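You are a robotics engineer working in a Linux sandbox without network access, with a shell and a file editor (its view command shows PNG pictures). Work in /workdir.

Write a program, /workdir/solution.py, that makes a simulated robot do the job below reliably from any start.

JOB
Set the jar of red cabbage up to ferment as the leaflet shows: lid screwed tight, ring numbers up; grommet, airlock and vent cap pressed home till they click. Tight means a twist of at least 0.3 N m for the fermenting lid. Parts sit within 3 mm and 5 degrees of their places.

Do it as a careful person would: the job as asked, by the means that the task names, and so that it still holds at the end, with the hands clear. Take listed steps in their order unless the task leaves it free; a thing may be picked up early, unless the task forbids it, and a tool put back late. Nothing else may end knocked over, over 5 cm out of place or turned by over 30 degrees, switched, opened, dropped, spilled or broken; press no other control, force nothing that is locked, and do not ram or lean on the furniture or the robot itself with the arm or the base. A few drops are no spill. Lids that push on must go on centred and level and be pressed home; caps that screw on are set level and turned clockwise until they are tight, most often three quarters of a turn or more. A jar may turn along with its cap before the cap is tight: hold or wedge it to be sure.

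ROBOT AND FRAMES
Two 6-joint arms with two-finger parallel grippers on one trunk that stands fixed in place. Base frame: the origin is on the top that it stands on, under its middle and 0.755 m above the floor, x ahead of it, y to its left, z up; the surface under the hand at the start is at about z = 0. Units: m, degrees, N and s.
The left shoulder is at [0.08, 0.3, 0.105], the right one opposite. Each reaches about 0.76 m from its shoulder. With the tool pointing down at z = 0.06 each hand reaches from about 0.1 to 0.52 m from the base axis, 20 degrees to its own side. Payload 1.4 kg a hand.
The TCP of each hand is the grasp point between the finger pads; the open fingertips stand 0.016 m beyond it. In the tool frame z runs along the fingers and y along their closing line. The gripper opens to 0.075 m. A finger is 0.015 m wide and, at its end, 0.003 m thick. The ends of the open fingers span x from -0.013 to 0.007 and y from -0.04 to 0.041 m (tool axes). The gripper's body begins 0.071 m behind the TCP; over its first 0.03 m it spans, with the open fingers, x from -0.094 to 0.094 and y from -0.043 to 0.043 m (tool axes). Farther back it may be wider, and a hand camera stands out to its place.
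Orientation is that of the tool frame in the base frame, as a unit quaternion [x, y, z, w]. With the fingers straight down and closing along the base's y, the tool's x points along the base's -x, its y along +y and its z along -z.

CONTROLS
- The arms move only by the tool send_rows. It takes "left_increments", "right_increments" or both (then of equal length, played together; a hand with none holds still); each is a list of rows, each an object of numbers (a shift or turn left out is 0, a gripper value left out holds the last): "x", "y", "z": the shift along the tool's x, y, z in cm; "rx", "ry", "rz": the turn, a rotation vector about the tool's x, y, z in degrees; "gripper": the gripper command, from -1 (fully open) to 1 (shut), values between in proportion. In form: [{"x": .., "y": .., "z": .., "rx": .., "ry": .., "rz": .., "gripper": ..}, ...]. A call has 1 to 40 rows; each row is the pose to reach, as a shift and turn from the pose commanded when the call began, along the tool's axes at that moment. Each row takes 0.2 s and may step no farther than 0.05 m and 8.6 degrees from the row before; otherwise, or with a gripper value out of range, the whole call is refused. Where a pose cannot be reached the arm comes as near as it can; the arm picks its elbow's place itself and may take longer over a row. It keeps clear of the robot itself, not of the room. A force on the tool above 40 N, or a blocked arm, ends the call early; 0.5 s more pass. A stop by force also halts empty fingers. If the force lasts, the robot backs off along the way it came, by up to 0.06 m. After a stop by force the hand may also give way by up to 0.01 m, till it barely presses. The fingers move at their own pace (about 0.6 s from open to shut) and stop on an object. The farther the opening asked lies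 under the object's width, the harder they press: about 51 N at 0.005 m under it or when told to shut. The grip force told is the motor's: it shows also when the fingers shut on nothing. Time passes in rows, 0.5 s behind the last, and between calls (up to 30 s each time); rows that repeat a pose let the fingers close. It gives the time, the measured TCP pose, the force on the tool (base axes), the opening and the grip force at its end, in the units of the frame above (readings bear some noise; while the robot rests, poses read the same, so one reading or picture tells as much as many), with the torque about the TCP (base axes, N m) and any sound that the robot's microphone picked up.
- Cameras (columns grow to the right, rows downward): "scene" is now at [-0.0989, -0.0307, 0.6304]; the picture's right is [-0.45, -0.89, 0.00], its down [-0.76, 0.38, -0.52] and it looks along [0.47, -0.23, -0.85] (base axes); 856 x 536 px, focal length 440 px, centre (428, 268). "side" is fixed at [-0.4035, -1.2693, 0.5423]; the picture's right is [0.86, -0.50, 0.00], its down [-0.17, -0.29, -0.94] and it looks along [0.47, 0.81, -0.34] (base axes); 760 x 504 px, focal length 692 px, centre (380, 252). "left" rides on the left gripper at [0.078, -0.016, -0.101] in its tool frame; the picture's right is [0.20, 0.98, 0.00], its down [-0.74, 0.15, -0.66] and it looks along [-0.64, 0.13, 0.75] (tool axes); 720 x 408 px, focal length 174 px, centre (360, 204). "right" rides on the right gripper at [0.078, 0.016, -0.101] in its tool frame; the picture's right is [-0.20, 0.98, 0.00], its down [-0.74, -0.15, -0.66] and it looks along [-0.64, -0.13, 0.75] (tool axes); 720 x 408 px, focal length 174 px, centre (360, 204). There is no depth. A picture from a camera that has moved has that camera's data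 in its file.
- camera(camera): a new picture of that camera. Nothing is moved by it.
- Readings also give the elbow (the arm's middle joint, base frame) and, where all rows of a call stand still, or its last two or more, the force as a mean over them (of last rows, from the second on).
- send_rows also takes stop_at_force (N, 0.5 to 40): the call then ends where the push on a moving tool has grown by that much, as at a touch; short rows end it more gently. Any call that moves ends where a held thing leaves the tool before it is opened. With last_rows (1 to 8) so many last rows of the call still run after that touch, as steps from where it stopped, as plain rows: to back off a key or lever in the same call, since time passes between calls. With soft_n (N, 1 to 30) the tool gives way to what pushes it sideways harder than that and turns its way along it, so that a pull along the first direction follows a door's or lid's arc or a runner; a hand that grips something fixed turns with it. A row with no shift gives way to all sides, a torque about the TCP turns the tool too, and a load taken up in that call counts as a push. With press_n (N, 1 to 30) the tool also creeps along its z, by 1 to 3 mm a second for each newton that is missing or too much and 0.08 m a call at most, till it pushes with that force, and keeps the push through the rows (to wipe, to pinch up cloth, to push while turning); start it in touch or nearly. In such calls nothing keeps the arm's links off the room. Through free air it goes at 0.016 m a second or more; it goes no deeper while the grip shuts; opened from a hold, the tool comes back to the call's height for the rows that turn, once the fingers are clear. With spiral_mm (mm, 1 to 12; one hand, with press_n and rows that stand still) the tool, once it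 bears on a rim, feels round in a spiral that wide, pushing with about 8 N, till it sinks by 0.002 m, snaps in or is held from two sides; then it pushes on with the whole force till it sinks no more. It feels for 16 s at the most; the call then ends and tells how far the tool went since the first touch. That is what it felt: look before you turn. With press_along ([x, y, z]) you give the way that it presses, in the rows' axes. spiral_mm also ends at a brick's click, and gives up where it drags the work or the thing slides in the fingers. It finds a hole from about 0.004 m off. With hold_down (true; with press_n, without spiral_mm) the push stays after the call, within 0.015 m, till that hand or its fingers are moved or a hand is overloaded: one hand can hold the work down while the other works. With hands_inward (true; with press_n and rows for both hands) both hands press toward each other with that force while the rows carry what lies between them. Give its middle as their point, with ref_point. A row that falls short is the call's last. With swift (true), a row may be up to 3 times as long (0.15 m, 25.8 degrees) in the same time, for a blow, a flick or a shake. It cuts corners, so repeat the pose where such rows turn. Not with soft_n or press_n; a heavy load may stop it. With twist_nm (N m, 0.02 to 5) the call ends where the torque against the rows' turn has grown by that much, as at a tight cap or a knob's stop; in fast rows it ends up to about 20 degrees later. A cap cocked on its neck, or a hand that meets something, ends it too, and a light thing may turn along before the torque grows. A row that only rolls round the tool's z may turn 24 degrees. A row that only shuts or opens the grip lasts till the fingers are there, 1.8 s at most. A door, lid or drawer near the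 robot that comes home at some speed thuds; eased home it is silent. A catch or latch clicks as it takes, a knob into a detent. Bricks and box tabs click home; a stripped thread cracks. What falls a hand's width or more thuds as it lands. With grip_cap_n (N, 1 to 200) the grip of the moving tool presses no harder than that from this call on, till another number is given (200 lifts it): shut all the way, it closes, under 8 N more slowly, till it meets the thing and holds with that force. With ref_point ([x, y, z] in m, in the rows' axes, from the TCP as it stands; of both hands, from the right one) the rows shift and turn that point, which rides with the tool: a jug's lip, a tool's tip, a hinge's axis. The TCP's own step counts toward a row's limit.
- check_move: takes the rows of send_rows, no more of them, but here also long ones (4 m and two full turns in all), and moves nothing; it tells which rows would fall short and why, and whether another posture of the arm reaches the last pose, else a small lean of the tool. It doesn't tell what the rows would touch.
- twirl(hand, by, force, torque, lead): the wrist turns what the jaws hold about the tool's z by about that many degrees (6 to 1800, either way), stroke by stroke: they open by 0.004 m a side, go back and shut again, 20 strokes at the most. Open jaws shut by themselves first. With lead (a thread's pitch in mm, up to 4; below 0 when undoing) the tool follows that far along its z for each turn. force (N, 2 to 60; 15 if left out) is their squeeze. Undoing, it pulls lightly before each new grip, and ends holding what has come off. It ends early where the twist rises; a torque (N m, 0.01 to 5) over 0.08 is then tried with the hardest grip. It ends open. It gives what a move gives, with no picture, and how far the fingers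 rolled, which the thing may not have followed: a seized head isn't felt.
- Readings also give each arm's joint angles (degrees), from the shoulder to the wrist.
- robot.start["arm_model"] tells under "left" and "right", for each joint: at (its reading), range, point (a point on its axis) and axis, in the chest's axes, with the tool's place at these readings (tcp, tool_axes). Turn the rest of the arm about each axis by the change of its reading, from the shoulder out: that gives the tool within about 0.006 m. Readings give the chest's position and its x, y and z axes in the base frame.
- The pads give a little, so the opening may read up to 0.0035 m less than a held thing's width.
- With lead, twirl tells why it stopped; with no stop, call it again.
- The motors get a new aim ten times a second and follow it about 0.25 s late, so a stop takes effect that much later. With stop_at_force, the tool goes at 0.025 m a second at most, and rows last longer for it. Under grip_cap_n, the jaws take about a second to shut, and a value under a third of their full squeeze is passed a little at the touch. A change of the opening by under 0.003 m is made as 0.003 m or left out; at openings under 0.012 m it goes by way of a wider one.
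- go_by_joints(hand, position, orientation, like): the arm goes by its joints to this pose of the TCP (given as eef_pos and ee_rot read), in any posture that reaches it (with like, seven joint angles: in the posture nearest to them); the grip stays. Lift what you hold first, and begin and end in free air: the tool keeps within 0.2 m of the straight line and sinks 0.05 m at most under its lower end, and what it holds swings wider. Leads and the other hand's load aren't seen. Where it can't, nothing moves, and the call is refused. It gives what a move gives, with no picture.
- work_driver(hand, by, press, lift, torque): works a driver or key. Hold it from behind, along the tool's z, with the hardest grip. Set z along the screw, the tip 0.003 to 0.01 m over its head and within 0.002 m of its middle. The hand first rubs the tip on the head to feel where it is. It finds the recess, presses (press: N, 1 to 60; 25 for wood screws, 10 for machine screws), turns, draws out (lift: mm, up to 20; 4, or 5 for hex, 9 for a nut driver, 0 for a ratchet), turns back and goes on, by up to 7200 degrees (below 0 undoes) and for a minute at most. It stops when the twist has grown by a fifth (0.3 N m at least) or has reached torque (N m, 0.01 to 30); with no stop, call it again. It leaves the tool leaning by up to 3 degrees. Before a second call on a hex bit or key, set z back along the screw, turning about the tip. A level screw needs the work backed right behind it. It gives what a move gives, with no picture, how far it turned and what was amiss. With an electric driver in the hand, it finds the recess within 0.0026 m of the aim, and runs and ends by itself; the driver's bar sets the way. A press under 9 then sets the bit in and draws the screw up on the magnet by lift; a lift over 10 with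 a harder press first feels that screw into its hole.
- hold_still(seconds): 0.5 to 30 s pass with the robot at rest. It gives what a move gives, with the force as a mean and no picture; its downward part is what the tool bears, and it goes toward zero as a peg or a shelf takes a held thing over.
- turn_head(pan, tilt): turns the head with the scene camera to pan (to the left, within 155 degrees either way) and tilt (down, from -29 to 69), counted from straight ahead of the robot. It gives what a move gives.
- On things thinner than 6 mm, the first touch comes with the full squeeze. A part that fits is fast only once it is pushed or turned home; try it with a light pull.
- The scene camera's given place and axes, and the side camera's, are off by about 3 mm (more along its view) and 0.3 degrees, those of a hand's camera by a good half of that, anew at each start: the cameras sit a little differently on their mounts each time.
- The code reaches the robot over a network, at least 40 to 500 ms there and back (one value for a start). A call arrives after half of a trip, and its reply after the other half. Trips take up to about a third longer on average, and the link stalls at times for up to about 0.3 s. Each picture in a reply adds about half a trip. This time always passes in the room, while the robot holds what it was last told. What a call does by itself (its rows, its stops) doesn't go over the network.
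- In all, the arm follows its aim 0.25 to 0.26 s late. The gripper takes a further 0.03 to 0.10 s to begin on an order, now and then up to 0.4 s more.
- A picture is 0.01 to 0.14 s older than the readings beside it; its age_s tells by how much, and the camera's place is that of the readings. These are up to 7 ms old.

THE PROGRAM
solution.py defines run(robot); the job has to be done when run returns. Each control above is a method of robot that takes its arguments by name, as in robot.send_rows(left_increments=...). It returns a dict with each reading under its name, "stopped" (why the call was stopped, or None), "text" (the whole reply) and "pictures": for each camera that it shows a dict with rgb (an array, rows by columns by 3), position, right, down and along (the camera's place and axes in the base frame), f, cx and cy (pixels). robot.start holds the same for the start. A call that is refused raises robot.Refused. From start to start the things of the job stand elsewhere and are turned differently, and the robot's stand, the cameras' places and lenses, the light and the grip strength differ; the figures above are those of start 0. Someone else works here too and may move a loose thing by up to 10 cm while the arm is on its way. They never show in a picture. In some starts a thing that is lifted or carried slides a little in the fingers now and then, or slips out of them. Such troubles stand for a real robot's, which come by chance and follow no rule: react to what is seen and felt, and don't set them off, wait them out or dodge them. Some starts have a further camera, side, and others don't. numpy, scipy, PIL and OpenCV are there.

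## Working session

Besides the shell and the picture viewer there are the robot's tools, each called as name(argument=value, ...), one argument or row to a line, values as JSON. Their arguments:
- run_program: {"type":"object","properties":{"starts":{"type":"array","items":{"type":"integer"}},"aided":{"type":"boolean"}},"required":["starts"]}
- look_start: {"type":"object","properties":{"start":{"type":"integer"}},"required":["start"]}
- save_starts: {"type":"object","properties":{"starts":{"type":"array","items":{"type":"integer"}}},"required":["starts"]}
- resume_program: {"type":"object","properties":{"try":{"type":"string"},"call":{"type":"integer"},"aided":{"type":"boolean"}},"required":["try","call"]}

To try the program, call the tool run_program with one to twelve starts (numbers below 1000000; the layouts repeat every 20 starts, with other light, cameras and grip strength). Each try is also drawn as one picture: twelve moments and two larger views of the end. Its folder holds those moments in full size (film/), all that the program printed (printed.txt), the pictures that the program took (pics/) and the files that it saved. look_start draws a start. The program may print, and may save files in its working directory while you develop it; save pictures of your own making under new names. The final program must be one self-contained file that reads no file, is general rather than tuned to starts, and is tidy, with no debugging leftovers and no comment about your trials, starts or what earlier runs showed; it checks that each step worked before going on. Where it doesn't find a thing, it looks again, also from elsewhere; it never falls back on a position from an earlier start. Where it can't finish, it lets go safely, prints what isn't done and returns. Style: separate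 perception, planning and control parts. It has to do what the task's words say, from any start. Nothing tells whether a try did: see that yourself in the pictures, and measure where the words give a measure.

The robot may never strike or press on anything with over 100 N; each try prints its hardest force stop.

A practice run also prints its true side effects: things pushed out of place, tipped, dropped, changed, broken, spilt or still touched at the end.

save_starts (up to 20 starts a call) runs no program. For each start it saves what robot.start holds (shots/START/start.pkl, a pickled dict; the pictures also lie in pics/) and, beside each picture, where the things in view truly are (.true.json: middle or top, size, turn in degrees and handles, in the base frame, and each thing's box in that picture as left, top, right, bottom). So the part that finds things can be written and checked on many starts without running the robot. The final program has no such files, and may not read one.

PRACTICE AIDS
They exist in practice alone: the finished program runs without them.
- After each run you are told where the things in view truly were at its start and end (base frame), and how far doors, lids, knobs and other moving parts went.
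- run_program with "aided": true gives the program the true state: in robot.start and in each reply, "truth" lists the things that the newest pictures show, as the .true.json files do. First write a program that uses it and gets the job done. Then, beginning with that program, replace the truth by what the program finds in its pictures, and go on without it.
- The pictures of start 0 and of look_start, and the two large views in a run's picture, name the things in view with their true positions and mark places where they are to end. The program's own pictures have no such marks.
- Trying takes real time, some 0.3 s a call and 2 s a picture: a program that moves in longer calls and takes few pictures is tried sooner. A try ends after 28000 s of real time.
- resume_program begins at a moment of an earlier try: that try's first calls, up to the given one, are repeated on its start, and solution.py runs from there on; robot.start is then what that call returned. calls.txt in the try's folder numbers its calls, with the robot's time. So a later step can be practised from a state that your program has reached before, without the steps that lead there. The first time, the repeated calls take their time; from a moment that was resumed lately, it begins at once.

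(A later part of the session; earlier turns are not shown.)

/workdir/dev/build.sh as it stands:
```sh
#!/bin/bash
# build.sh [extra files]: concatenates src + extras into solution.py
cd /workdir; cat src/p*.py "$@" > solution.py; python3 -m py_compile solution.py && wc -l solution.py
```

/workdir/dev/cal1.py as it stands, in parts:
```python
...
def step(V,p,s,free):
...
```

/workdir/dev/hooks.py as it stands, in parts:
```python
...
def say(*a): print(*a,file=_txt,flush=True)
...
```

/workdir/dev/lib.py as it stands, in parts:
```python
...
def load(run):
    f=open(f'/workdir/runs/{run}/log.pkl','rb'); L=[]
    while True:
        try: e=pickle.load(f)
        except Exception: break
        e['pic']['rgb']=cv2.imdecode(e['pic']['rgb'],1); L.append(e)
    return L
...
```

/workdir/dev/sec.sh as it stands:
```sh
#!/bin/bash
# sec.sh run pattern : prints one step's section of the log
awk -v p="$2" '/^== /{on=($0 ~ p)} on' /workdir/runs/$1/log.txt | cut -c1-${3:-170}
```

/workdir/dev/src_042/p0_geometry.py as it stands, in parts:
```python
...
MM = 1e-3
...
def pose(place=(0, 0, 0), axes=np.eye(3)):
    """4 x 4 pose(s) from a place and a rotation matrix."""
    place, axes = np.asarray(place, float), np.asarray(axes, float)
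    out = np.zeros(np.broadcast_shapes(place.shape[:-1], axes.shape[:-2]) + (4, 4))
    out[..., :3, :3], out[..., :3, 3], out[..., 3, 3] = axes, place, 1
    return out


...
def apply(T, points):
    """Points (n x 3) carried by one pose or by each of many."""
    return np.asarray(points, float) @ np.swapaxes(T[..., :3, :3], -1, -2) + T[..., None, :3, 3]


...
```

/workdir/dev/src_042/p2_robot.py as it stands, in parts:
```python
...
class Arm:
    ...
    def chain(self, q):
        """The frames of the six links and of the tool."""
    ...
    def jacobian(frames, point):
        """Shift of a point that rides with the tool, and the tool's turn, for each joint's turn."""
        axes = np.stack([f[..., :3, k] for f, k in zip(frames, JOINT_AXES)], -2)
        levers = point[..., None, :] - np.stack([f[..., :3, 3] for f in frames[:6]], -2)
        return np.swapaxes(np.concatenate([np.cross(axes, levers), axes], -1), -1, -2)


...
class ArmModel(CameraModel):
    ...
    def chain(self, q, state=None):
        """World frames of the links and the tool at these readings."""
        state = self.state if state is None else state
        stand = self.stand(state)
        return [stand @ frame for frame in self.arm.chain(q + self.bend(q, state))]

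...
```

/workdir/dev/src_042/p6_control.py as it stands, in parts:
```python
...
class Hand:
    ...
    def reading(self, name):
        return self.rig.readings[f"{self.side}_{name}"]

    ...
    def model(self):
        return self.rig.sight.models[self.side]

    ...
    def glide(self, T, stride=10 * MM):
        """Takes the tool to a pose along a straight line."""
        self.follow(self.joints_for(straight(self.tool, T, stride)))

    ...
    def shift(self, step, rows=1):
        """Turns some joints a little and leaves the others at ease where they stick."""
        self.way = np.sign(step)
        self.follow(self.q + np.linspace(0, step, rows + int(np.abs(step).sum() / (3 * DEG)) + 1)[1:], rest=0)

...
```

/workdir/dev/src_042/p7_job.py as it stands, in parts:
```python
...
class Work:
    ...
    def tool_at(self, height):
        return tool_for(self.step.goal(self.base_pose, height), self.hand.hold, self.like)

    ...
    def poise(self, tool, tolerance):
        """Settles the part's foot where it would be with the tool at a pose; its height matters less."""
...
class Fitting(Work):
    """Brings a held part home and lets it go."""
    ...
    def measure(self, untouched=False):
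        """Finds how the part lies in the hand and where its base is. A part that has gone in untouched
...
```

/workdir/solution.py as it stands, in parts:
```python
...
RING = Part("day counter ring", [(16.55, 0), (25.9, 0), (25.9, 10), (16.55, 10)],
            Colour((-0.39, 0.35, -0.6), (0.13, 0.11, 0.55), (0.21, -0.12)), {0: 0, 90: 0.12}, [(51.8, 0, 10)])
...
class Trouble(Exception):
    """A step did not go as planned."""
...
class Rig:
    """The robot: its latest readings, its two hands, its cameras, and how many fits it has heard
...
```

```bash
cd /workdir && dev/sec.sh 042_start184 "fermenting lid" 150 | grep -v merits | awk 'NR<=62'; dev/sec.sh 042_start184 "grommet" 150 | grep pushed
```

```text
== fermenting lid t=269 resume at 128 cpu 58
grasp direct left lean 22 width 45 cost 3.9
  look c134 pics [55, 24, 18] lid q0.91 (m0.93 s0.90 sh2.5) at [-43.6 231.3  36.2] tilt 0.5 | true [-44. 231.  37.] tilt 0
  look c136 pics [56, 55] lid q0.91 (m0.93 s0.89 sh2.0) at [-43.2 231.3  36.1] tilt 0.6 | true [-44. 231.  37.] tilt 0
  at grasp [-0.12  1.23  0.48 -0.55  0.3  -0.12]
  look c138 pics [57, 56, 55] lid q0.84 (m0.88 s0.81 sh2.9) at [-43.3 231.2  36.2] tilt 0.7 | true [-44. 231.  37.] tilt 0
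  at grasp [ 0.08  0.    0.79  0.3   0.8  -0.19]
  closed 44.8 force 45.9
  watcher right
  measure c145 pics [58, 59] lid q0.62 (m0.54 s0.68 sh1.7) at [ -0.8  -0.1 181.2] tilt 1.0 | true [  0.   0. 181.] tilt 1 moved [-0.61  0.47 -0.8   0.
       jar s0.81 sh1.0 cam [-1.   0.2  0.5]
  offset [-1.13  0.16 21.83] entry 2.2 tilt 1.0
  poised [ 0.41 -0.4   0.51 -0.13 -0.14]
  measure c148 pics [60, 61] lid q0.50 (m0.29 s0.63 sh1.7) at [  0.1   0.4 162.9] tilt 0.6 | true [  0.   0. 163.] tilt 0 moved [ 0.4   0.47 -1.02  0.
       jar s1.00 sh0.1 cam [-0.8  0.1 -0.1]
  offset [-0.11  0.3   3.54] entry 2.2 tilt 0.6
  poised [ 0.73  0.3   0.65  0.2  -0.25]
  lowered None [-1.15  1.57 -7.34] [2.0, -2.7, 1.5]
  measure c155 pics [62, 63] lid q0.69 (m0.58 s0.76 sh1.7) at [ -1.6  -0.1 152.9] tilt 1.2 | true [ -1.   1. 153.] tilt 1 moved [-0.56  0.27  1.08  0.
       jar s0.00 sh0.0 cam [-0.8  1.4  0.1]
  offset [-1.55  0.43 -6.48] entry 2.2 tilt 1.2
  pushed 3 [-0.93  0.73 -7.69] [-1.0, 0.3, 1.6] open 44.8 true [ -1.   1. 152.] tilt 0
  pushed 5 [-1.1   0.71 -8.11] [-0.3, -0.6, 6.5] open 44.8 true [ -1.   1. 152.] tilt 0
  measure c160 pics [64, 65] lid q0.68 (m0.57 s0.76 sh1.7) at [ -1.1  -0.2 152.2] tilt 0.4 | true [ -1.   1. 152.] tilt 0 moved [ 0.01 -0.6   1.    0.
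       jar s0.00 sh0.0 cam [-0.6  1.2  0.1]
  offset [-1.13 -0.02 -7.16] entry 2.2 tilt 0.4
  turned 20 lag 0.4 twist 0.14 net -0.00 [-0.31  0.26 -6.85] [2.4, -5.7, 6.8]
  turned 39 lag 0.7 twist 0.15 net 0.00 [ 0.04  0.32 -6.78] [1.3, -4.7, 6.6]
  turned 58 lag 0.5 twist 0.14 net -0.01 [ 0.24  0.32 -7.27] [-3.7, 0.2, 1.8]
  turned 78 lag 0.4 twist 0.12 net -0.02 [ 0.33  0.21 -7.5 ] [-2.9, -1.1, -0.5]
  turned 97 lag 0.3 twist 0.13 net -0.01 [ 0.44  0.16 -7.92] [-4.0, 0.4, -1.2]
  turned 115 lag 0.1 twist 0.11 net -0.02 [ 0.43 -0.03 -7.97] [-5.2, 3.3, -1.8]
  closed 45.8 force 45.2
  measure c178 pics [66, 67] lid q0.70 (m0.65 s0.73 sh1.3) at [ -1.9   1.1 151.1] tilt 0.3 | true [ -1.   1. 150.] tilt 0 moved [-1.5   0.89 -0.85  0.
       jar s0.00 sh0.0 cam [-0.  -0.  -0.1]
  offset [-1.87  0.99 -8.29] entry 2.2 tilt 0.3
  turned 20 lag 1.2 twist 0.14 net 0.01 [-0.8   0.84 -8.53] [-0.2, -0.8, 4.1]
  turned 39 lag 0.8 twist 0.15 net 0.02 [-0.53  0.54 -8.87] [2.7, -3.9, 7.9]
  turned 58 lag 0.7 twist 0.13 net -0.00 [ 0.    0.43 -9.16] [2.2, -5.4, 6.8]
  turned 78 lag 0.8 twist 0.09 net -0.04 [ 0.13  0.21 -9.52] [-2.8, 3.3, 1.5]
  turned 97 lag 1.0 twist 0.18 net 0.05 [ 0.43  0.22 -9.84] [-6.2, 3.6, -0.2]
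  turned 117 lag 0.7 twist 0.11 net -0.02 [  0.45   0.15 -10.04] [-3.3, 0.2, 1.0]
  turned 135 lag 0.5 twist 0.16 net 0.03 [  0.39   0.03 -10.06] [-1.2, -0.9, 1.6]
  closed 45.2 force 44.3
  measure c192 pics [68, 69] lid q0.73 (m0.66 s0.78 sh1.3) at [ -1.5   1.  149.1] tilt 0.3 | true [ -1.   1. 149.] tilt 0 moved [-1.27  0.8  -0.53  0.
       jar s0.00 sh0.0 cam [-0.  -0.1 -0. ]
  offset [ -1.36   0.96 -10.25] entry 2.2 tilt 0.3
  turned 20 lag 1.1 twist 0.11 net -0.01 [ -0.47   1.33 -11.01] [1.8, -2.5, 5.2]
  turned 39 lag 0.9 twist 0.15 net 0.02 [ -0.01   0.66 -11.27] [-0.2, -0.3, 1.3]
  turned 58 lag 0.7 twist 0.14 net 0.01 [  0.15   0.41 -11.39] [0.5, -1.8, 4.4]
  turned 78 lag 0.6 twist 0.08 net -0.05 [  0.37   0.32 -11.79] [-2.8, 1.2, 1.3]
  turned 97 lag 0.6 twist 0.12 net -0.00 [  0.26   0.08 -12.13] [-3.7, 1.8, 2.4]
  turned 117 lag 0.2 twist 0.11 net -0.01 [  0.39   0.09 -12.26] [-4.8, 2.5, -0.4]
  turned 135 lag 0.6 twist 0.08 net -0.03 [  0.2   -0.05 -12.41] [-4.1, 1.4, 0.4]
  closed 45.6 force 45.5
  measure c206 pics [70, 71] lid q0.74 (m0.63 s0.82 sh1.3) at [ -0.7   0.9 146.9] tilt 0.7 | true [ -1.   1. 148.] tilt 0 moved [-0.44  0.37 -0.73 -0.
       jar s0.00 sh0.0 cam [ 0.   0.  -0.1]
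  offset [ -0.45   1.01 -12.49] entry 2.2 tilt 0.7
  turned 20 lag 1.0 twist 0.12 net 0.00 [  0.12   0.81 -13.  ] [-0.5, -1.3, 3.9]
  turned 39 lag 0.8 twist 0.11 net -0.00 [ -0.12   0.63 -13.19] [1.7, -3.7, 8.9]
  turned 58 lag 0.7 twist 0.11 net -0.01 [  0.1    0.65 -13.74] [2.5, -3.8, 8.0]
  turned 78 lag 0.5 twist 0.14 net 0.03 [  0.34   0.19 -13.81] [-3.1, 1.4, 0.3]
  pushed 3 [ 0.61  0.83 40.95] [-2.9, 1.7, -1.6] open 22.4 true [ -1.   1. 172.] tilt 1
  pushed 5 [ 0.4   0.89 40.36] [1.8, -2.2, 7.5] open 22.6 true [ -1.   1. 172.] tilt 0
  pushed 7 [-0.61  1.05 40.33] [-1.6, 2.1, 4.8] open 12.6 true [  0.   1. 172.] tilt 0
  pushed 10 [-1.35  0.74 39.93] [0.6, -0.2, 10.5] open 12.6 true [  0.   1. 172.] tilt 0
  pushed 13 [-1.87  1.42 39.21] [1.1, 0.6, 13.4] open 12.6 true [  0.   1. 172.] tilt 0
  pushed 16 [-2.49  2.36 38.13] [-1.0, 0.8, 14.7] open 12.6 true [  0.   1. 172.] tilt 0
  pushed 19 [-2.47  3.09 36.49] [-0.5, 0.2, 18.4] open 12.6 true [  0.   1. 172.] tilt 0
  pushed 22 [-2.75  4.02 30.97] [0.7, -0.6, 20.4] open 12.6 true [  0.   1. 171.] tilt 0
  pushed 4 [-1.31 -0.16 39.16] [0.5, 0.5, 8.8] open 12.4 true [  0.   1. 171.] tilt 0
```

```bash
cd /workdir && cat > dev/e_shift.py <<'EOF'


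# ---- experiment: which call moves the jar's contents (stops after the lid)
import sys as _sys
_sf=open('shift.pkl','wb'); _c0=Rig.call
def _c1(self,control,**k):
    r=_c0(self,control,**k)
    if _G['tag']=='fermenting lid' and r.get('truth'):
        f=_sys._getframe(1); st=[]
        while f and len(st)<8: st.append(f.f_code.co_name); f=f.f_back
        _pk.dump(dict(n=_G['calls'],control=control,stack=st,clock=self.readings['clock'],cap=k.get('grip_cap_n'),truth={t['name']:(t['centre'],t.get('yaw'),t.get('tilt')) for t in r['truth']},
            read={a:x for a,x in self.readings.items() if any(w in a for w in('force','moment','width','eef','rot'))}),_sf); _sf.flush()
    return r
Rig.call=_c1
_mark=mark
def mark(step):
    if step.part is RING: raise Trouble('experiment over')
    _mark(step)
secure=lambda room,part:None
EOF
dev/build.sh dev/hooks.py dev/e_shift.py
```

```text
3169 solution.py
```

run_program(
  starts=[400,401,402,404,408,409,415,424],
  aided=true,
)

```text
start 400: the program ran to its end; ended at 327 s after 205 calls; force stops 0; side effects: none; picture: runs/046_start400/film.png
truly, at the start (base frame, m): press plate middle [0.163, 0.039, 0.029], turned 141.0 degrees; stoneware weight middle [0.359, -0.071, 0.028], turned 69.0 degrees; day counter ring middle [0.288, -0.486, 0.015], turned 140.0 degrees; airlock float middle [0.201, -0.357, 0.026], turned -103.0 degrees; fermenting lid middle [0.305, 0.135, 0.037], turned -39.0 degrees; grommet middle [0.221, -0.143, 0.021], turned 6.0 degrees; airlock middle [0.246, -0.627, 0.016], turned -76.0 degrees; vent cap middle [0.426, -0.2, 0.015], turned -26.0 degrees; jar of red cabbage middle [0.3, -0.17, 0.075], turned -90.0 degrees; fermenting board middle [0.3, -0.17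, 0.019], turned -90.0 degrees; candlestick middle [0.648, 0.203, 0.07], turned -88.0 degrees; dinner candle middle [0.647, 0.204, 0.238], turned 97.0 degrees; candlestick middle [0.685, 0.363, 0.07], turned -95.0 degrees; dinner candle middle [0.684, 0.365, 0.238], turned 89.0 degrees; leaflet middle [0.665, -0.1, 0.133], turned -90.0 degrees; serving turntable middle [0.58, -0.618, 0.022], turned to -0.0 degrees (shut 0.0, open 360.0)
truly, at the end (base frame, m): press plate middle [0.299, -0.17, 0.113], turned 3.0 degrees; stoneware weight middle [0.3, -0.17, 0.111], turned 95.0 degrees; day counter ring middle [0.288, -0.486, 0.015], turned 139.0 degrees; airlock float middle [0.201, -0.357, 0.026], turned -103.0 degrees; fermenting lid middle [0.3, -0.17, 0.146], turned 167.0 degrees; grommet middle [0.221, -0.143, 0.021], turned 6.0 degrees; airlock middle [0.246, -0.627, 0.016], turned -76.0 degrees; vent cap middle [0.427, -0.2, 0.015], turned -26.0 degrees; jar of red cabbage middle [0.3, -0.17, 0.075], turned -93.0 degrees; fermenting board middle [0.3, -0.17, 0.019], turned -90.0 degrees; serving turntable middle [0.58, -0.618, 0.022], turned to -0.0 degrees (shut 0.0, open 360.0); dinner candle middle [0.684, 0.365, 0.238], turned 89.0 degrees; dinner candle middle [0.647, 0.204, 0.238], turned 97.0 degrees
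truly, parts that move: serving turntable turns from 0 (shut) to 360 (open) degrees: -0 at the start, -0 to -0 on the way, -0 at the end
Not done: day counter ring, grommet, airlock, airlock float, vent cap (experiment over)

start 401: the program ran to its end; ended at 322 s after 198 calls; force stops 0; side effects: none; picture: runs/046_start401/film.png
truly, at the start (base frame, m): press plate middle [0.199, 0.048, 0.033], turned -81.0 degrees; stoneware weight middle [0.404, 0.101, 0.028], turned 124.0 degrees; day counter ring middle [0.297, -0.27, 0.017], turned 18.0 degrees; airlock float middle [0.201, -0.288, 0.026], turned 96.0 degrees; fermenting lid middle [0.232, 0.204, 0.037], turned 37.0 degrees; grommet middle [0.286, -0.198, 0.021], turned -130.0 degrees; airlock middle [0.4, -0.219, 0.028], turned -162.0 degrees; vent cap middle [0.214, -0.349, 0.018], turned 71.0 degrees; jar of red cabbage middle [0.3, -0.07, 0.075], turned -90.0 degrees; fermenting board middle [0.3, -0.07, 0.019], turned -90.0 degrees; candlestick middle [0.693, 0.319, 0.07], turned -79.0 degrees; dinner candle middle [0.693, 0.32, 0.238], turned 105.0 degrees; candlestick middle [0.678, 0.48, 0.07], turned -92.0 degrees; dinner candle middle [0.678, 0.482, 0.238], turned 93.0 degrees; leaflet middle [0.665, 0.0, 0.133], turned -90.0 degrees; serving turntable middle [0.644, -0.636, 0.022], turned to -0.0 degrees (shut 0.0, open 360.0)
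truly, at the end (base frame, m): press plate middle [0.301, -0.071, 0.113], turned -110.0 degrees; stoneware weight middle [0.301, -0.072, 0.111], turned 97.0 degrees; day counter ring middle [0.297, -0.27, 0.017], turned 18.0 degrees; airlock float middle [0.201, -0.288, 0.026], turned 96.0 degrees; fermenting lid middle [0.3, -0.07, 0.146], turned -117.0 degrees; grommet middle [0.286, -0.198, 0.021], turned -130.0 degrees; airlock middle [0.402, -0.223, 0.028], turned -68.0 degrees; vent cap middle [0.214, -0.349, 0.018], turned 71.0 degrees; jar of red cabbage middle [0.3, -0.07, 0.075], turned -95.0 degrees; fermenting board middle [0.3, -0.07, 0.019], turned -90.0 degrees; dinner candle middle [0.678, 0.482, 0.238], turned 93.0 degrees
truly, parts that move: serving turntable turns from 0 (shut) to 360 (open) degrees: -0 at the start, -0 to -0 on the way, -0 at the end
Not done: day counter ring, grommet, airlock, airlock float, vent cap (experiment over)

start 402: the program ran to its end; ended at 403 s after 238 calls; force stops 0; side effects: none; picture: runs/046_start402/film.png
truly, at the start (base frame, m): press plate middle [0.443, 0.018, 0.028], turned -7.0 degrees; stoneware weight middle [0.402, 0.161, 0.028], turned -66.0 degrees; day counter ring middle [0.382, -0.223, 0.017], turned 83.0 degrees; airlock float middle [0.181, -0.026, 0.026], turned -6.0 degrees; fermenting lid middle [0.221, 0.323, 0.037], turned -179.0 degrees; grommet middle [0.256, -0.263, 0.021], turned 170.0 degrees; airlock middle [0.285, -0.187, 0.028], turned -110.0 degrees; vent cap middle [0.26, -0.058, 0.018], turned -128.0 degrees; serving turntable middle [0.614, -0.414, 0.022], turned to -0.0 degrees (shut 0.0, open 360.0); jar of red cabbage middle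 [0.3, 0.03, 0.075], turned -90.0 degrees; candlestick middle [0.667, 0.4, 0.07], turned -90.0 degrees; fermenting board middle [0.3, 0.03, 0.019], turned -90.0 degrees; dinner candle middle [0.667, 0.402, 0.238], turned 94.0 degrees; salt shaker middle [0.605, -0.523, 0.06], turned -82.0 degrees; leaflet middle [0.665, 0.1, 0.133], turned -90.0 degrees; pepper shaker middle [0.656, -0.515, 0.06], turned -82.0 degrees
truly, at the end (base frame, m): press plate middle [0.299, 0.031, 0.113], turned 1.0 degrees; stoneware weight middle [0.299, 0.03, 0.111], turned -47.0 degrees; day counter ring middle [0.382, -0.223, 0.017], turned 83.0 degrees; airlock float middle [0.181, -0.026, 0.026], turned -6.0 degrees; fermenting lid middle [0.3, 0.03, 0.146], turned 48.0 degrees; grommet middle [0.256, -0.263, 0.021], turned 170.0 degrees; airlock middle [0.294, -0.251, 0.028], turned -158.0 degrees; vent cap middle [0.26, -0.058, 0.018], turned -128.0 degrees; salt shaker middle [0.605, -0.523, 0.06], turned -82.0 degrees; serving turntable middle [0.614, -0.414, 0.022], turned to -0.0 degrees (shut 0.0, open 360.0); jar of red cabbage middle [0.3, 0.03, 0.075], turned -95.0 degrees; dinner candle middle [0.667, 0.402, 0.238], turned 94.0 degrees; fermenting board middle [0.3, 0.03, 0.019], turned -90.0 degrees; pepper shaker middle [0.656, -0.515, 0.06], turned -82.0 degrees
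truly, parts that move: serving turntable turns from 0 (shut) to 360 (open) degrees: -0 at the start, -0 to -0 on the way, -0 at the end
Not done: day counter ring, grommet, airlock, airlock float, vent cap (experiment over)

start 404: the program ran to its end; ended at 304 s after 196 calls; force stops 0; side effects: none; picture: runs/046_start404/film.png
truly, at the start (base frame, m): press plate middle [0.249, 0.131, 0.033], turned -105.0 degrees; stoneware weight middle [0.449, 0.099, 0.022], turned 23.0 degrees; day counter ring middle [0.309, -0.301, 0.012], turned 92.0 degrees; airlock float middle [0.401, -0.055, 0.026], turned 75.0 degrees; fermenting lid middle [0.256, 0.261, 0.037], turned -11.0 degrees; grommet middle [0.209, -0.225, 0.021], turned 174.0 degrees; airlock middle [0.415, 0.006, 0.028], turned 134.0 degrees; vent cap middle [0.354, -0.194, 0.018], turned 120.0 degrees; salt shaker middle [0.566, -0.511, 0.06], turned -123.0 degrees; jar of red cabbage middle [0.3, 0.03, 0.075], turned -90.0 degrees; serving turntable middle [0.645, -0.435, 0.022], turned to -0.0 degrees (shut 0.0, open 360.0); fermenting board middle [0.3, 0.03, 0.019], turned -90.0 degrees; candlestick middle [0.677, 0.407, 0.07], turned -111.0 degrees; dinner candle middle [0.677, 0.408, 0.238], turned 74.0 degrees; leaflet middle [0.665, 0.1, 0.133], turned -90.0 degrees; pepper shaker middle [0.609, -0.539, 0.06], turned -123.0 degrees
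truly, at the end (base frame, m): press plate middle [0.298, 0.032, 0.113], turned -95.0 degrees; stoneware weight middle [0.297, 0.032, 0.111], turned 5.0 degrees; day counter ring middle [0.309, -0.301, 0.012], turned 92.0 degrees; airlock float middle [0.401, -0.055, 0.026], turned 75.0 degrees; fermenting lid middle [0.3, 0.03, 0.146], turned 140.0 degrees; grommet middle [0.209, -0.225, 0.021], turned 174.0 degrees; airlock middle [0.396, 0.029, 0.028], turned 129.0 degrees; vent cap middle [0.354, -0.194, 0.018], turned 120.0 degrees; salt shaker middle [0.566, -0.511, 0.06], turned -123.0 degrees; pepper shaker middle [0.609, -0.539, 0.06], turned -123.0 degrees; jar of red cabbage middle [0.3, 0.03, 0.075], turned -93.0 degrees; dinner candle middle [0.677, 0.408, 0.238], turned 74.0 degrees; fermenting board middle [0.3, 0.03, 0.019], turned -90.0 degrees; serving turntable middle [0.645, -0.435, 0.022], turned to -0.0 degrees (shut 0.0, open 360.0)
truly, parts that move: serving turntable turns from 0 (shut) to 360 (open) degrees: -0 at the start, -0 to -0 on the way, -0 at the end
Not done: day counter ring, grommet, airlock, airlock float, vent cap (experiment over)

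start 408: the program ran to its end; ended at 331 s after 219 calls; force stops 0; side effects: none; picture: runs/046_start408/film.png
truly, at the start (base frame, m): press plate middle [0.172, 0.162, 0.031], turned -137.0 degrees; stoneware weight middle [0.436, 0.004, 0.024], turned 69.0 degrees; day counter ring middle [0.304, -0.181, 0.017], turned 87.0 degrees; airlock float middle [0.236, -0.297, 0.026], turned -118.0 degrees; fermenting lid middle [0.295, 0.222, 0.037], turned -167.0 degrees; grommet middle [0.38, -0.135, 0.021], turned -121.0 degrees; airlock middle [0.254, 0.03, 0.028], turned 161.0 degrees; vent cap middle [0.381, -0.368, 0.018], turned 59.0 degrees; jar of red cabbage middle [0.3, -0.07, 0.075], turned -90.0 degrees; fermenting board middle [0.3, -0.07, 0.019], turned -90.0 degrees; candlestick middle [0.691, 0.287, 0.07], turned -75.0 degrees; dinner candle middle [0.69, 0.288, 0.238], turned 110.0 degrees; candlestick middle [0.663, 0.463, 0.07], turned -95.0 degrees; dinner candle middle [0.663, 0.464, 0.238], turned 90.0 degrees; leaflet middle [0.665, 0.0, 0.133], turned -90.0 degrees; serving turntable middle [0.662, -0.591, 0.022], turned to -0.0 degrees (shut 0.0, open 360.0)
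truly, at the end (base frame, m): press plate middle [0.301, -0.071, 0.113], turned -72.0 degrees; stoneware weight middle [0.301, -0.071, 0.111], turned 42.0 degrees; day counter ring middle [0.304, -0.181, 0.017], turned 87.0 degrees; airlock float middle [0.236, -0.297, 0.026], turned -118.0 degrees; fermenting lid middle [0.3, -0.07, 0.146], turned 22.0 degrees; grommet middle [0.38, -0.135, 0.021], turned -121.0 degrees; airlock middle [0.254, 0.033, 0.028], turned 77.0 degrees; vent cap middle [0.381, -0.368, 0.018], turned 59.0 degrees; jar of red cabbage middle [0.3, -0.07, 0.075], turned -93.0 degrees; fermenting board middle [0.3, -0.07, 0.019], turned -90.0 degrees; dinner candle middle [0.663, 0.464, 0.238], turned 90.0 degrees; candlestick middle [0.663, 0.463, 0.07], turned -95.0 degrees
truly, parts that move: serving turntable turns from 0 (shut) to 360 (open) degrees: -0 at the start, -0 to -0 on the way, -0 at the end
Not done: day counter ring, grommet, airlock, airlock float, vent cap (experiment over)

start 409: the program ran to its end; ended at 377 s after 217 calls; force stops 0; side effects: none; picture: runs/046_start409/film.png
truly, at the start (base frame, m): press plate middle [0.203, 0.06, 0.033], turned 171.0 degrees; stoneware weight middle [0.445, 0.172, 0.022], turned 83.0 degrees; day counter ring middle [0.246, -0.184, 0.017], turned -170.0 degrees; airlock float middle [0.23, -0.282, 0.026], turned -123.0 degrees; fermenting lid middle [0.281, 0.192, 0.037], turned 143.0 degrees; grommet middle [0.211, -0.076, 0.021], turned -19.0 degrees; airlock middle [0.096, -0.05, 0.016], turned 134.0 degrees; vent cap middle [0.389, -0.085, 0.018], turned -31.0 degrees; candlestick middle [0.63, 0.388, 0.07], turned -96.0 degrees; dinner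 candle middle [0.63, 0.389, 0.238], turned 88.0 degrees; jar of red cabbage middle [0.3, -0.02, 0.075], turned -90.0 degrees; fermenting board middle [0.3, -0.02, 0.019], turned -90.0 degrees; leaflet middle [0.665, 0.05, 0.133], turned -90.0 degrees; serving turntable middle [0.625, -0.556, 0.022], turned to -0.0 degrees (shut 0.0, open 360.0); candlestick middle [0.682, 0.529, 0.07], turned -88.0 degrees; dinner candle middle [0.682, 0.531, 0.238], turned 96.0 degrees
truly, at the end (base frame, m): press plate middle [0.301, -0.02, 0.113], turned 164.0 degrees; stoneware weight middle [0.302, -0.019, 0.111], turned 38.0 degrees; day counter ring middle [0.246, -0.184, 0.017], turned -170.0 degrees; airlock float middle [0.23, -0.282, 0.026], turned -123.0 degrees; fermenting lid middle [0.3, -0.02, 0.146], turned -3.0 degrees; grommet middle [0.211, -0.076, 0.021], turned -19.0 degrees; airlock middle [0.096, -0.05, 0.016], turned 134.0 degrees; vent cap middle [0.389, -0.085, 0.018], turned -31.0 degrees; dinner candle middle [0.63, 0.389, 0.238], turned 88.0 degrees; candlestick middle [0.63, 0.388, 0.07], turned -96.0 degrees; jar of red cabbage middle [0.3, -0.02, 0.075], turned -93.0 degrees; serving turntable middle [0.625, -0.556, 0.022], turned to -0.0 degrees (shut 0.0, open 360.0); fermenting board middle [0.3, -0.02, 0.019], turned -90.0 degrees; dinner candle middle [0.682, 0.531, 0.238], turned 96.0 degrees
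truly, parts that move: serving turntable turns from 0 (shut) to 360 (open) degrees: -0 at the start, -0 to -0 on the way, -0 at the end
Not done: day counter ring, grommet, airlock, airlock float, vent cap (experiment over)

start 415: the program ran to its end; ended at 345 s after 214 calls; force stops 0; side effects: none; picture: runs/046_start415/film.png
truly, at the start (base frame, m): press plate middle [0.182, 0.165, 0.033], turned -31.0 degrees; stoneware weight middle [0.388, 0.041, 0.028], turned 89.0 degrees; day counter ring middle [0.402, -0.117, 0.017], turned -9.0 degrees; airlock float middle [0.359, -0.294, 0.026], turned 113.0 degrees; fermenting lid middle [0.308, 0.234, 0.037], turned -66.0 degrees; grommet middle [0.365, -0.244, 0.021], turned -7.0 degrees; airlock middle [0.257, -0.219, 0.028], turned 175.0 degrees; vent cap middle [0.265, -0.404, 0.006], turned 62.0 degrees; jar of red cabbage middle [0.3, -0.07, 0.075], turned -90.0 degrees; candlestick middle [0.642, 0.295, 0.07], turned -63.0 degrees; dinner candle middle [0.641, 0.296, 0.238], turned 121.0 degrees; fermenting board middle [0.3, -0.07, 0.019], turned -90.0 degrees; candlestick middle [0.645, 0.461, 0.07], turned -93.0 degrees; dinner candle middle [0.645, 0.462, 0.238], turned 91.0 degrees; serving turntable middle [0.638, -0.537, 0.022], turned to -0.0 degrees (shut 0.0, open 360.0); leaflet middle [0.665, 0.0, 0.133], turned -90.0 degrees
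truly, at the end (base frame, m): press plate middle [0.301, -0.07, 0.113], turned -41.0 degrees; stoneware weight middle [0.3, -0.07, 0.111], turned 65.0 degrees; day counter ring middle [0.402, -0.117, 0.017], turned -9.0 degrees; airlock float middle [0.359, -0.294, 0.026], turned 113.0 degrees; fermenting lid middle [0.3, -0.07, 0.146], turned 122.0 degrees; grommet middle [0.365, -0.244, 0.021], turned -7.0 degrees; airlock middle [0.255, -0.22, 0.028], turned -152.0 degrees; vent cap middle [0.265, -0.404, 0.006], turned 62.0 degrees; jar of red cabbage middle [0.3, -0.07, 0.075], turned -92.0 degrees; fermenting board middle [0.3, -0.07, 0.019], turned -90.0 degrees; dinner candle middle [0.645, 0.462, 0.238], turned 91.0 degrees; dinner candle middle [0.641, 0.296, 0.238], turned 121.0 degrees; candlestick middle [0.645, 0.461, 0.07], turned -93.0 degrees; candlestick middle [0.642, 0.295, 0.07], turned -63.0 degrees; serving turntable middle [0.638, -0.537, 0.022], turned to -0.0 degrees (shut 0.0, open 360.0)
truly, parts that move: serving turntable turns from 0 (shut) to 360 (open) degrees: -0 at the start, -0 to -0 on the way, -0 at the end
Not done: day counter ring, grommet, airlock, airlock float, vent cap (experiment over)

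start 424: the program ran to its end; ended at 499 s after 242 calls; force stops 0; side effects: none; picture: runs/046_start424/film.png
truly, at the start (base frame, m): press plate middle [0.249, 0.131, 0.033], turned -105.0 degrees; stoneware weight middle [0.449, 0.099, 0.022], turned 23.0 degrees; day counter ring middle [0.309, -0.301, 0.012], turned 92.0 degrees; airlock float middle [0.401, -0.055, 0.026], turned 75.0 degrees; fermenting lid middle [0.256, 0.261, 0.037], turned -11.0 degrees; grommet middle [0.209, -0.225, 0.021], turned 174.0 degrees; airlock middle [0.415, 0.006, 0.028], turned 134.0 degrees; vent cap middle [0.354, -0.194, 0.018], turned 120.0 degrees; salt shaker middle [0.566, -0.511, 0.06], turned -123.0 degrees; jar of red cabbage middle [0.3, 0.03, 0.075], turned -90.0 degrees; serving turntable middle [0.645, -0.435, 0.022], turned to -0.0 degrees (shut 0.0, open 360.0); fermenting board middle [0.3, 0.03, 0.019], turned -90.0 degrees; candlestick middle [0.677, 0.407, 0.07], turned -111.0 degrees; dinner candle middle [0.677, 0.408, 0.238], turned 74.0 degrees; leaflet middle [0.665, 0.1, 0.133], turned -90.0 degrees; pepper shaker middle [0.609, -0.539, 0.06], turned -123.0 degrees
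truly, at the end (base frame, m): press plate middle [0.3, 0.027, 0.113], turned -89.0 degrees; stoneware weight middle [0.3, 0.026, 0.111], turned 3.0 degrees; day counter ring middle [0.309, -0.301, 0.012], turned 92.0 degrees; airlock float middle [0.401, -0.055, 0.026], turned 75.0 degrees; fermenting lid middle [0.301, 0.03, 0.146], turned 135.0 degrees; grommet middle [0.209, -0.225, 0.021], turned 174.0 degrees; airlock middle [0.396, 0.029, 0.028], turned 129.0 degrees; vent cap middle [0.354, -0.194, 0.018], turned 120.0 degrees; salt shaker middle [0.566, -0.511, 0.06], turned -123.0 degrees; pepper shaker middle [0.609, -0.539, 0.06], turned -123.0 degrees; jar of red cabbage middle [0.301, 0.03, 0.075], turned -91.0 degrees; dinner candle middle [0.677, 0.408, 0.238], turned 74.0 degrees; fermenting board middle [0.3, 0.03, 0.019], turned -90.0 degrees; serving turntable middle [0.645, -0.435, 0.022], turned to -0.0 degrees (shut 0.0, open 360.0)
truly, parts that move: serving turntable turns from 0 (shut) to 360 (open) degrees: -0 at the start, -0 to -0 on the way, -0 at the end
Not done: day counter ring, grommet, airlock, airlock float, vent cap (experiment over)
```

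```bash
cd /workdir && cat > dev/t95.py <<'EOF'
"""which calls of the lid step change the truth: t95.py NNN [start]"""
import sys,pickle,numpy as np,glob,collections
np.set_printoptions(suppress=True,precision=1,linewidth=200)
def recs(f):
    f=open(f,'rb')
    while True:
        try: yield pickle.load(f)
        except Exception: return
N=('jar of red cabbage','press plate','stoneware weight','fermenting lid'); C=collections.defaultdict(lambda:np.zeros(3))
for f in sorted(glob.glob('/workdir/runs/%s_*/shift.pkl'%sys.argv[1])):
    last=None; show=any(s in f for s in sys.argv[2:]); T={}
    if show: print('---',f.split('/')[-2])
    for r in recs(f):
        T.update(r['truth'])
        if not all(k in T for k in N+('fermenting board',)): continue
        b=np.array(T['fermenting board'][0])*(1,1,0); now=np.round((np.array([T[k][0] for k in N])-b)*1000).astype(int); yaw=[int(T[k][1]) for k in N]
        st=[s for s in r['stack'] if s not in('send','follow','run','put_in','attempt','screw','_l','_c','look')][:3]; kind='/'.join(st)+(' cap%s'%r['cap'] if r['cap'] else '')
        if last is not None:
            d=np.abs(now-last)[:3,:2].sum(1); C[kind]+=(1,d[0],d[1]+d[2])
            if show and (d.any() or yaw[:3]!=ly[:3]): print(r['n'],'%-34s'%kind,'jar',now[0,:2],'plate',now[1,:2],'weight',now[2,:2],'lid',now[3],'yaw',yaw,'tilt',[T[k][2] for k in N])
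        last,ly=now,yaw
for k,v in sorted(C.items(),key=lambda x:-x[1][2]):
    if v[1:].any(): print('%-40s calls %3d jar changes %2d content changes %2d'%(k,*v))
EOF
python3 dev/t95.py 046 404 424
```

```text
--- 046_start404
115 stroke/try_straight/enter          jar [-1  1] plate [-3  2] weight [-3  2] lid [ -1   1 152] yaw [-90, -93, 8, -37] tilt [0, 0, 0, 0]
118 glide/seat                         jar [-1  1] plate [-3  3] weight [-3  2] lid [ -1   1 152] yaw [-90, -93, 8, -38] tilt [0, 0, 0, 0]
129 strokes                            jar [-1  1] plate [-3  2] weight [-3  2] lid [ -1   1 151] yaw [-90, -93, 8, -153] tilt [0, 0, 0, 0]
142 strokes                            jar [-1  1] plate [-3  2] weight [-3  2] lid [ -1   1 149] yaw [-90, -93, 7, 110] tilt [0, 0, 0, 0]
154 strokes                            jar [-1  1] plate [-3  2] weight [-3  2] lid [ -1   1 148] yaw [-91, -93, 7, 15] tilt [0, 0, 0, 0]
177 strokes                            jar [-1  1] plate [-2  2] weight [-3  2] lid [ -1   1 146] yaw [-91, -93, 7, 156] tilt [0, 0, 0, 0]
179 ease/release/strokes               jar [-1  1] plate [-3  2] weight [-3  2] lid [ -1   1 146] yaw [-91, -93, 7, 155] tilt [0, 0, 0, 0]
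187 strokes                            jar [0 0] plate [-2  2] weight [-3  2] lid [  0   0 146] yaw [-93, -95, 5, 140] tilt [0, 0, 0, 0]
--- 046_start424
126 glide/try_straight/enter           jar [ 0 -1] plate [ 1 -2] weight [ 1 -3] lid [  0   0 152] yaw [-90, -88, 4, -45] tilt [0, 0, 0, 0]
128 glide/withdraw/empty_hands         jar [0 0] plate [-1 -2] weight [-1 -3] lid [-11  -1 187] yaw [-90, -87, 5, -45] tilt [0, 0, 0, 7]
163 stroke/try_straight/enter          jar [0 0] plate [ 0 -1] weight [ 0 -2] lid [  0   2 153] yaw [-89, -87, 5, -43] tilt [1, 1, 1, 1]
166 glide/seat                         jar [1 0] plate [ 0 -2] weight [ 0 -3] lid [  0   1 152] yaw [-89, -87, 6, -43] tilt [1, 1, 1, 1]
167 press/push/seat                    jar [1 0] plate [ 1 -2] weight [ 1 -3] lid [  1   1 152] yaw [-89, -87, 6, -43] tilt [0, 0, 0, 1]
168 press/push/seat                    jar [1 0] plate [ 0 -2] weight [ 1 -3] lid [  1   0 152] yaw [-89, -87, 6, -43] tilt [0, 0, 0, 0]
172 strokes                            jar [1 0] plate [ 0 -3] weight [ 1 -4] lid [  1   0 152] yaw [-89, -87, 6, -62] tilt [0, 0, 0, 0]
173 strokes                            jar [1 0] plate [ 0 -3] weight [ 1 -4] lid [  1   0 151] yaw [-89, -87, 5, -81] tilt [0, 0, 0, 0]
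187 strokes                            jar [1 0] plate [ 0 -3] weight [ 1 -4] lid [  1  -1 150] yaw [-90, -87, 5, 179] tilt [0, 0, 0, 0]
202 strokes                            jar [ 1 -1] plate [ 1 -3] weight [ 1 -4] lid [  1  -1 149] yaw [-90, -88, 5, 44] tilt [0, 0, 0, 0]
203 strokes                            jar [1 0] plate [ 0 -3] weight [ 1 -4] lid [  1  -1 149] yaw [-90, -88, 5, 25] tilt [0, 0, 0, 0]
207 strokes                            jar [1 0] plate [ 0 -3] weight [ 0 -4] lid [  1   0 148] yaw [-90, -88, 5, -53] tilt [0, 0, 0, 0]
208 strokes                            jar [1 0] plate [ 0 -3] weight [ 1 -4] lid [  1   0 147] yaw [-90, -88, 5, -71] tilt [0, 0, 0, 0]
216 strokes                            jar [ 1 -1] plate [ 1 -3] weight [ 1 -4] lid [  1  -1 147] yaw [-90, -88, 5, -90] tilt [0, 0, 0, 0]
217 strokes                            jar [ 1 -1] plate [ 0 -3] weight [ 1 -4] lid [  1  -1 147] yaw [-90, -88, 5, -109] tilt [0, 0, 0, 0]
220 strokes                            jar [ 1 -1] plate [ 0 -3] weight [ 1 -4] lid [  1  -1 146] yaw [-90, -88, 4, -168] tilt [0, 0, 0, 0]
223 strokes                            jar [ 1 -1] plate [ 0 -3] weight [ 1 -4] lid [  1  -1 146] yaw [-91, -88, 4, 152] tilt [0, 0, 0, 0]
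233 strokes                            jar [1 0] plate [ 0 -3] weight [ 0 -4] lid [  1   0 146] yaw [-91, -89, 4, 135] tilt [0, 0, 0, 0]
234 ease/release                       jar [1 0] plate [ 0 -3] weight [ 0 -4] lid [  1   0 146] yaw [-91, -89, 3, 135] tilt [0, 0, 0, 0]
strokes                                  calls 300 jar changes 32 content changes 61
stroke/try_straight/enter                calls   9 jar changes  3 content changes 26
glide/seat                               calls   8 jar changes  4 content changes 12
press/push/seat                          calls  16 jar changes  2 content changes 10
ease/release/strokes                     calls  29 jar changes  4 content changes 10
grip/release/strokes cap200              calls  29 jar changes  4 content changes  4
glide/withdraw/empty_hands               calls   1 jar changes  1 content changes  4
glide/try_straight/enter                 calls  10 jar changes  1 content changes  3
grip/strokes cap5                        calls  29 jar changes  1 content changes  2
grip/take/strokes cap50                  calls  29 jar changes  0 content changes  2
travel/try_move/move                     calls  45 jar changes  1 content changes  1
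```

```bash
cd /workdir && dev/sec.sh 046_start424 "fermenting lid" 160 | grep -v merits | grep -v turned | head -24; echo; dev/sec.sh 046_start404 "fermenting lid" 160 | grep -v merits | sed -n 8,26p; python3 dev/t95.py 046 400 401 402 408 409 415 | grep -E "^---|enter|seat" | grep -v calls | cut -c1-120
```

```text
== fermenting lid t=224 resume at 108 cpu 42
grasp direct left lean 22 width 45 cost 3.9
  look c114 pics [46, 11, 5] lid q0.90 (m0.93 s0.87 sh2.5) at [-44.1 231.   36.4] tilt 0.6 | true [-44. 231.  37.] tilt 0
  look c116 pics [47, 46] lid q0.88 (m0.93 s0.84 sh2.0) at [-43.8 231.1  36.3] tilt 0.8 | true [-44. 231.  37.] tilt 0
  at grasp [-0.92 -0.8  -0.84 -0.12  0.04 -0.25]
  look c118 pics [48, 47, 46] lid q0.82 (m0.88 s0.78 sh2.9) at [-43.8 231.1  36.3] tilt 0.8 | true [-44. 231.  37.] tilt 0
  at grasp [ 0.42 -0.02  0.01 -0.16  0.55 -0.18]
  closed 44.8 force 46.0
  watcher right
  measure c125 pics [49, 50] lid q0.26 (m0.07 s0.39 sh1.5) at [  1.3  -1.2 191.7] tilt 0.1 | true [  2.  -1. 174.] tilt 1 moved [0.73 0.28 1.48 0.15 0.34]
       jar s0.53 sh1.4 cam [ 0.2  0.5 -1.4]
  offset [ 1.35 -1.25 32.29] entry 2.2 tilt 0.1
STOPPED stopped in row 8 (left hand): the held thing left the tool; the commanded pose is now the measured one
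  key stopped in row 8 (left hand) the held thing left the tool; the commanded pose is now the measured one
TROUBLE stopped in row 8 (left hand): the held thing left the tool; the commanded pose is now the measured one true [  0.   0. 152.] tilt 0 
  setting down at [ 60.  140.   36.5] [ 0. -0.  1.] cost 5.3966635303967285
grasp direct left lean 22 width 45 cost 3.6
  look c139 pics [52] lid q0.80 (m0.80 s0.81 sh1.0) at [ 59.  141.1  36.5] tilt 0.5 | true [ 60. 140.  37.] tilt 0
  look c141 pics [53, 52] lid q0.75 (m0.79 s0.72 sh2.0) at [ 59.5 140.7  36.3] tilt 0.3 | true [ 60. 140.  37.] tilt 0
  at grasp [-1.52 -0.57 -1.83  0.    0.06  0.07]
  look c143 pics [54, 53, 52] lid q0.73 (m0.74 s0.73 sh2.9) at [ 59.  141.3  36.7] tilt 0.3 | true [ 60. 140.  37.] tilt 0
  at grasp [-0.28 -1.13 -0.14 -0.32  0.56  0.43]
  closed 44.8 force 45.5
  watcher right

  closed 44.7 force 46.4
  watcher right
  measure c107 pics [45, 46] lid q0.68 (m0.58 s0.74 sh1.7) at [  1.4  -1.6 179.9] tilt 1.4 | true [  2.  -2. 180.] tilt 1 moved [-1.15 -0.39  0.11  0.93  0.79]
       jar s0.80 sh1.0 cam [-1.1 -0.6  0.9]
  offset [ 0.98 -1.16 20.55] entry 2.2 tilt 1.4
  poised [ 0.36 -0.13  0.68 -0.09 -0.04]
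  measure c110 pics [47, 48] lid q0.51 (m0.34 s0.62 sh1.7) at [ -1.4  -0.5 162.6] tilt 0.3 | true [  0.   0. 163.] tilt 0 moved [-0.4   0.58  0.01  0.79  0.13]
       jar s0.73 sh0.1 cam [-0.4  0.1  1.2]
  offset [-1.46 -0.55  3.2 ] entry 2.2 tilt 0.3
  poised [0.18 0.15 0.34 0.09 0.06]
  lowered None [-1.73  1.63 -8.39] [-0.5, -0.7, -0.3]
  measure c117 pics [49, 50] lid q0.69 (m0.59 s0.75 sh1.7) at [ -1.3  -0.2 152.5] tilt 0.8 | true [ -1.   1. 152.] tilt 0 moved [-0.22 -0.43  0.45  0.93 -0.9 ]
       jar s0.00 sh0.0 cam [-0.7  1.1  0.2]
  offset [-1.3   0.15 -6.92] entry 2.2 tilt 0.8
  pushed 3 [-1.06  0.45 -7.25] [-1.3, -0.1, 1.9] open 44.7 true [ -1.   1. 152.] tilt 0
  pushed 5 [-1.54  0.52 -7.68] [-1.9, 0.3, 6.5] open 44.7 true [ -1.   1. 152.] tilt 0
  measure c122 pics [51, 52] lid q0.67 (m0.59 s0.72 sh1.7) at [ -1.4   0.1 152.3] tilt 0.5 | true [ -1.   1. 152.] tilt 0 moved [ 0.19 -0.15  0.59  0.94 -0.07]
       jar s0.00 sh0.0 cam [-0.6  1.   0.2]
  offset [-1.39  0.25 -7.07] entry 2.2 tilt 0.5
--- 046_start400
124 glide/seat                         jar [ 0 -1] plate [ 0 -1] weight [ 1 -1] lid [  1  -1 152] yaw [-90, 6, 98, -13] 
125 press/push/seat                    jar [0 0] plate [ 0 -1] weight [ 1 -1] lid [  1  -1 152] yaw [-90, 6, 98, -13] ti
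--- 046_start401
122 stroke/try_straight/enter          jar [ 0 -1] plate [ 1 -2] weight [ 1 -3] lid [  0  -1 153] yaw [-90, -105, 102, 6
--- 046_start402
156 stroke/try_straight/enter          jar [0 0] plate [-2  1] weight [-2  1] lid [  0   0 152] yaw [-90, 6, -43, -127] 
160 press/push/seat                    jar [0 0] plate [-2  1] weight [-2  0] lid [  0   0 152] yaw [-90, 6, -43, -128] 
161 press/push/seat                    jar [0 0] plate [-2  1] weight [-2  1] lid [  0   0 152] yaw [-90, 6, -43, -128] 
--- 046_start408
131 glide/seat                         jar [0 1] plate [0 0] weight [0 0] lid [ -1   1 152] yaw [-90, -69, 45, -155] til
132 press/push/seat                    jar [0 0] plate [0 0] weight [ 0 -1] lid [  0   1 152] yaw [-90, -69, 45, -155] t
133 press/push/seat                    jar [0 0] plate [0 0] weight [0 0] lid [  0   1 152] yaw [-90, -69, 45, -155] til
--- 046_start409
136 stroke/try_straight/enter          jar [0 0] plate [0 1] weight [0 1] lid [  0   1 153] yaw [-90, 167, 41, 176] tilt
139 glide/seat                         jar [0 0] plate [-1  1] weight [0 1] lid [  0   0 152] yaw [-90, 167, 41, 175] ti
140 press/push/seat                    jar [0 0] plate [0 1] weight [0 1] lid [  0   0 152] yaw [-90, 167, 41, 175] tilt
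141 press/push/seat                    jar [0 0] plate [-1  1] weight [0 1] lid [  0   0 152] yaw [-90, 167, 41, 175] ti
--- 046_start415
128 stroke/try_straight/enter          jar [0 0] plate [0 0] weight [-1  0] lid [ -1   0 153] yaw [-90, -38, 68, -59] ti
131 glide/seat                         jar [-1  0] plate [0 1] weight [-1  1] lid [ -1   1 152] yaw [-90, -38, 67, -59] 
132 press/push/seat                    jar [-1  0] plate [0 1] weight [-1  0] lid [ -1   1 152] yaw [-90, -38, 67, -59] 
```

```bash
cd /workdir && grep "^== " runs/046_start404/log.txt
cat > dev/e_entry.py <<'EOF'


# ---- experiment: what makes the contents jump when the lid goes on
secure=lambda room,part:None
def _tr():
    b=np.array(_TRUTH['fermenting board']['centre'])*(1,1,0)
    return np.round((np.array([_TRUTH[k]['centre'] for k in('jar of red cabbage','press plate','stoneware weight','fermenting lid')])-b)*1000).astype(int)
def _line(w,label):
    t=_tr(); say('  X %-6s off'%label,w.offset/MM,'F',w.hand.reading('wrist_force'),'jar',t[0,:2],'pl',t[1,:2],'w',t[2,:2],'lid',t[3],'tilt',_TRUTH['jar of red cabbage']['tilt'],_TRUTH['fermenting lid']['tilt'],'yaw',_TRUTH['press plate']['yaw'])
def _by_shoulder(w,dz):
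    h=w.hand; rates=h.arm.jacobian(h.model.chain(h.q),apply(h.tool,[w.foot])[0]); step=np.zeros(6); step[1]=dz/rates[2,1]; h.shift(step); return rates[:3,1]/rates[2,1]
def _enter(self):
    step,hand=self.step,self.hand
    for dx,dy in((0,0),(0,0),(-.8,.8),(.8,-.8),(-1.4,1.4),(1.4,-1.4),(0,0),(1.4,1.4),(-1.4,-1.4)):
        say('X trial',dx,dy); rates=hand.arm.jacobian(hand.model.chain(hand.q),apply(hand.tool,[self.foot])[0]); lean=rates[:3,1]/rates[2,1]
        off=pose(np.array([dx,dy,0])*MM+lean*(1,1,0)*6*MM)
        hand.glide(off@self.tool_at(step.entry+4*MM),6*MM); self.poise(off@self.tool_at(step.entry+3*MM),1*MM); self.measure(); self.poise(off@self.tool_at(step.entry+3*MM),.4*MM)
        _line(self,'top')
        for k in range(9):
            _by_shoulder(self,-1.6*MM); _line(self,'down')
        _by_shoulder(self,7*MM); _line(self,'up'); _by_shoulder(self,8*MM); _line(self,'up')
    raise SystemExit
Fitting.enter=_enter
_run2=run
def run(robot):
    try: _run2(robot)
    except SystemExit: pass
EOF
dev/build.sh dev/hooks.py dev/e_entry.py
```

```text
== press plate t=34 resume at 18 cpu 20
== stoneware weight t=95 resume at 52 cpu 25
== fermenting lid t=147 resume at 90 cpu 32
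== end t=303 cpu 39 calls 196
3177 solution.py
```

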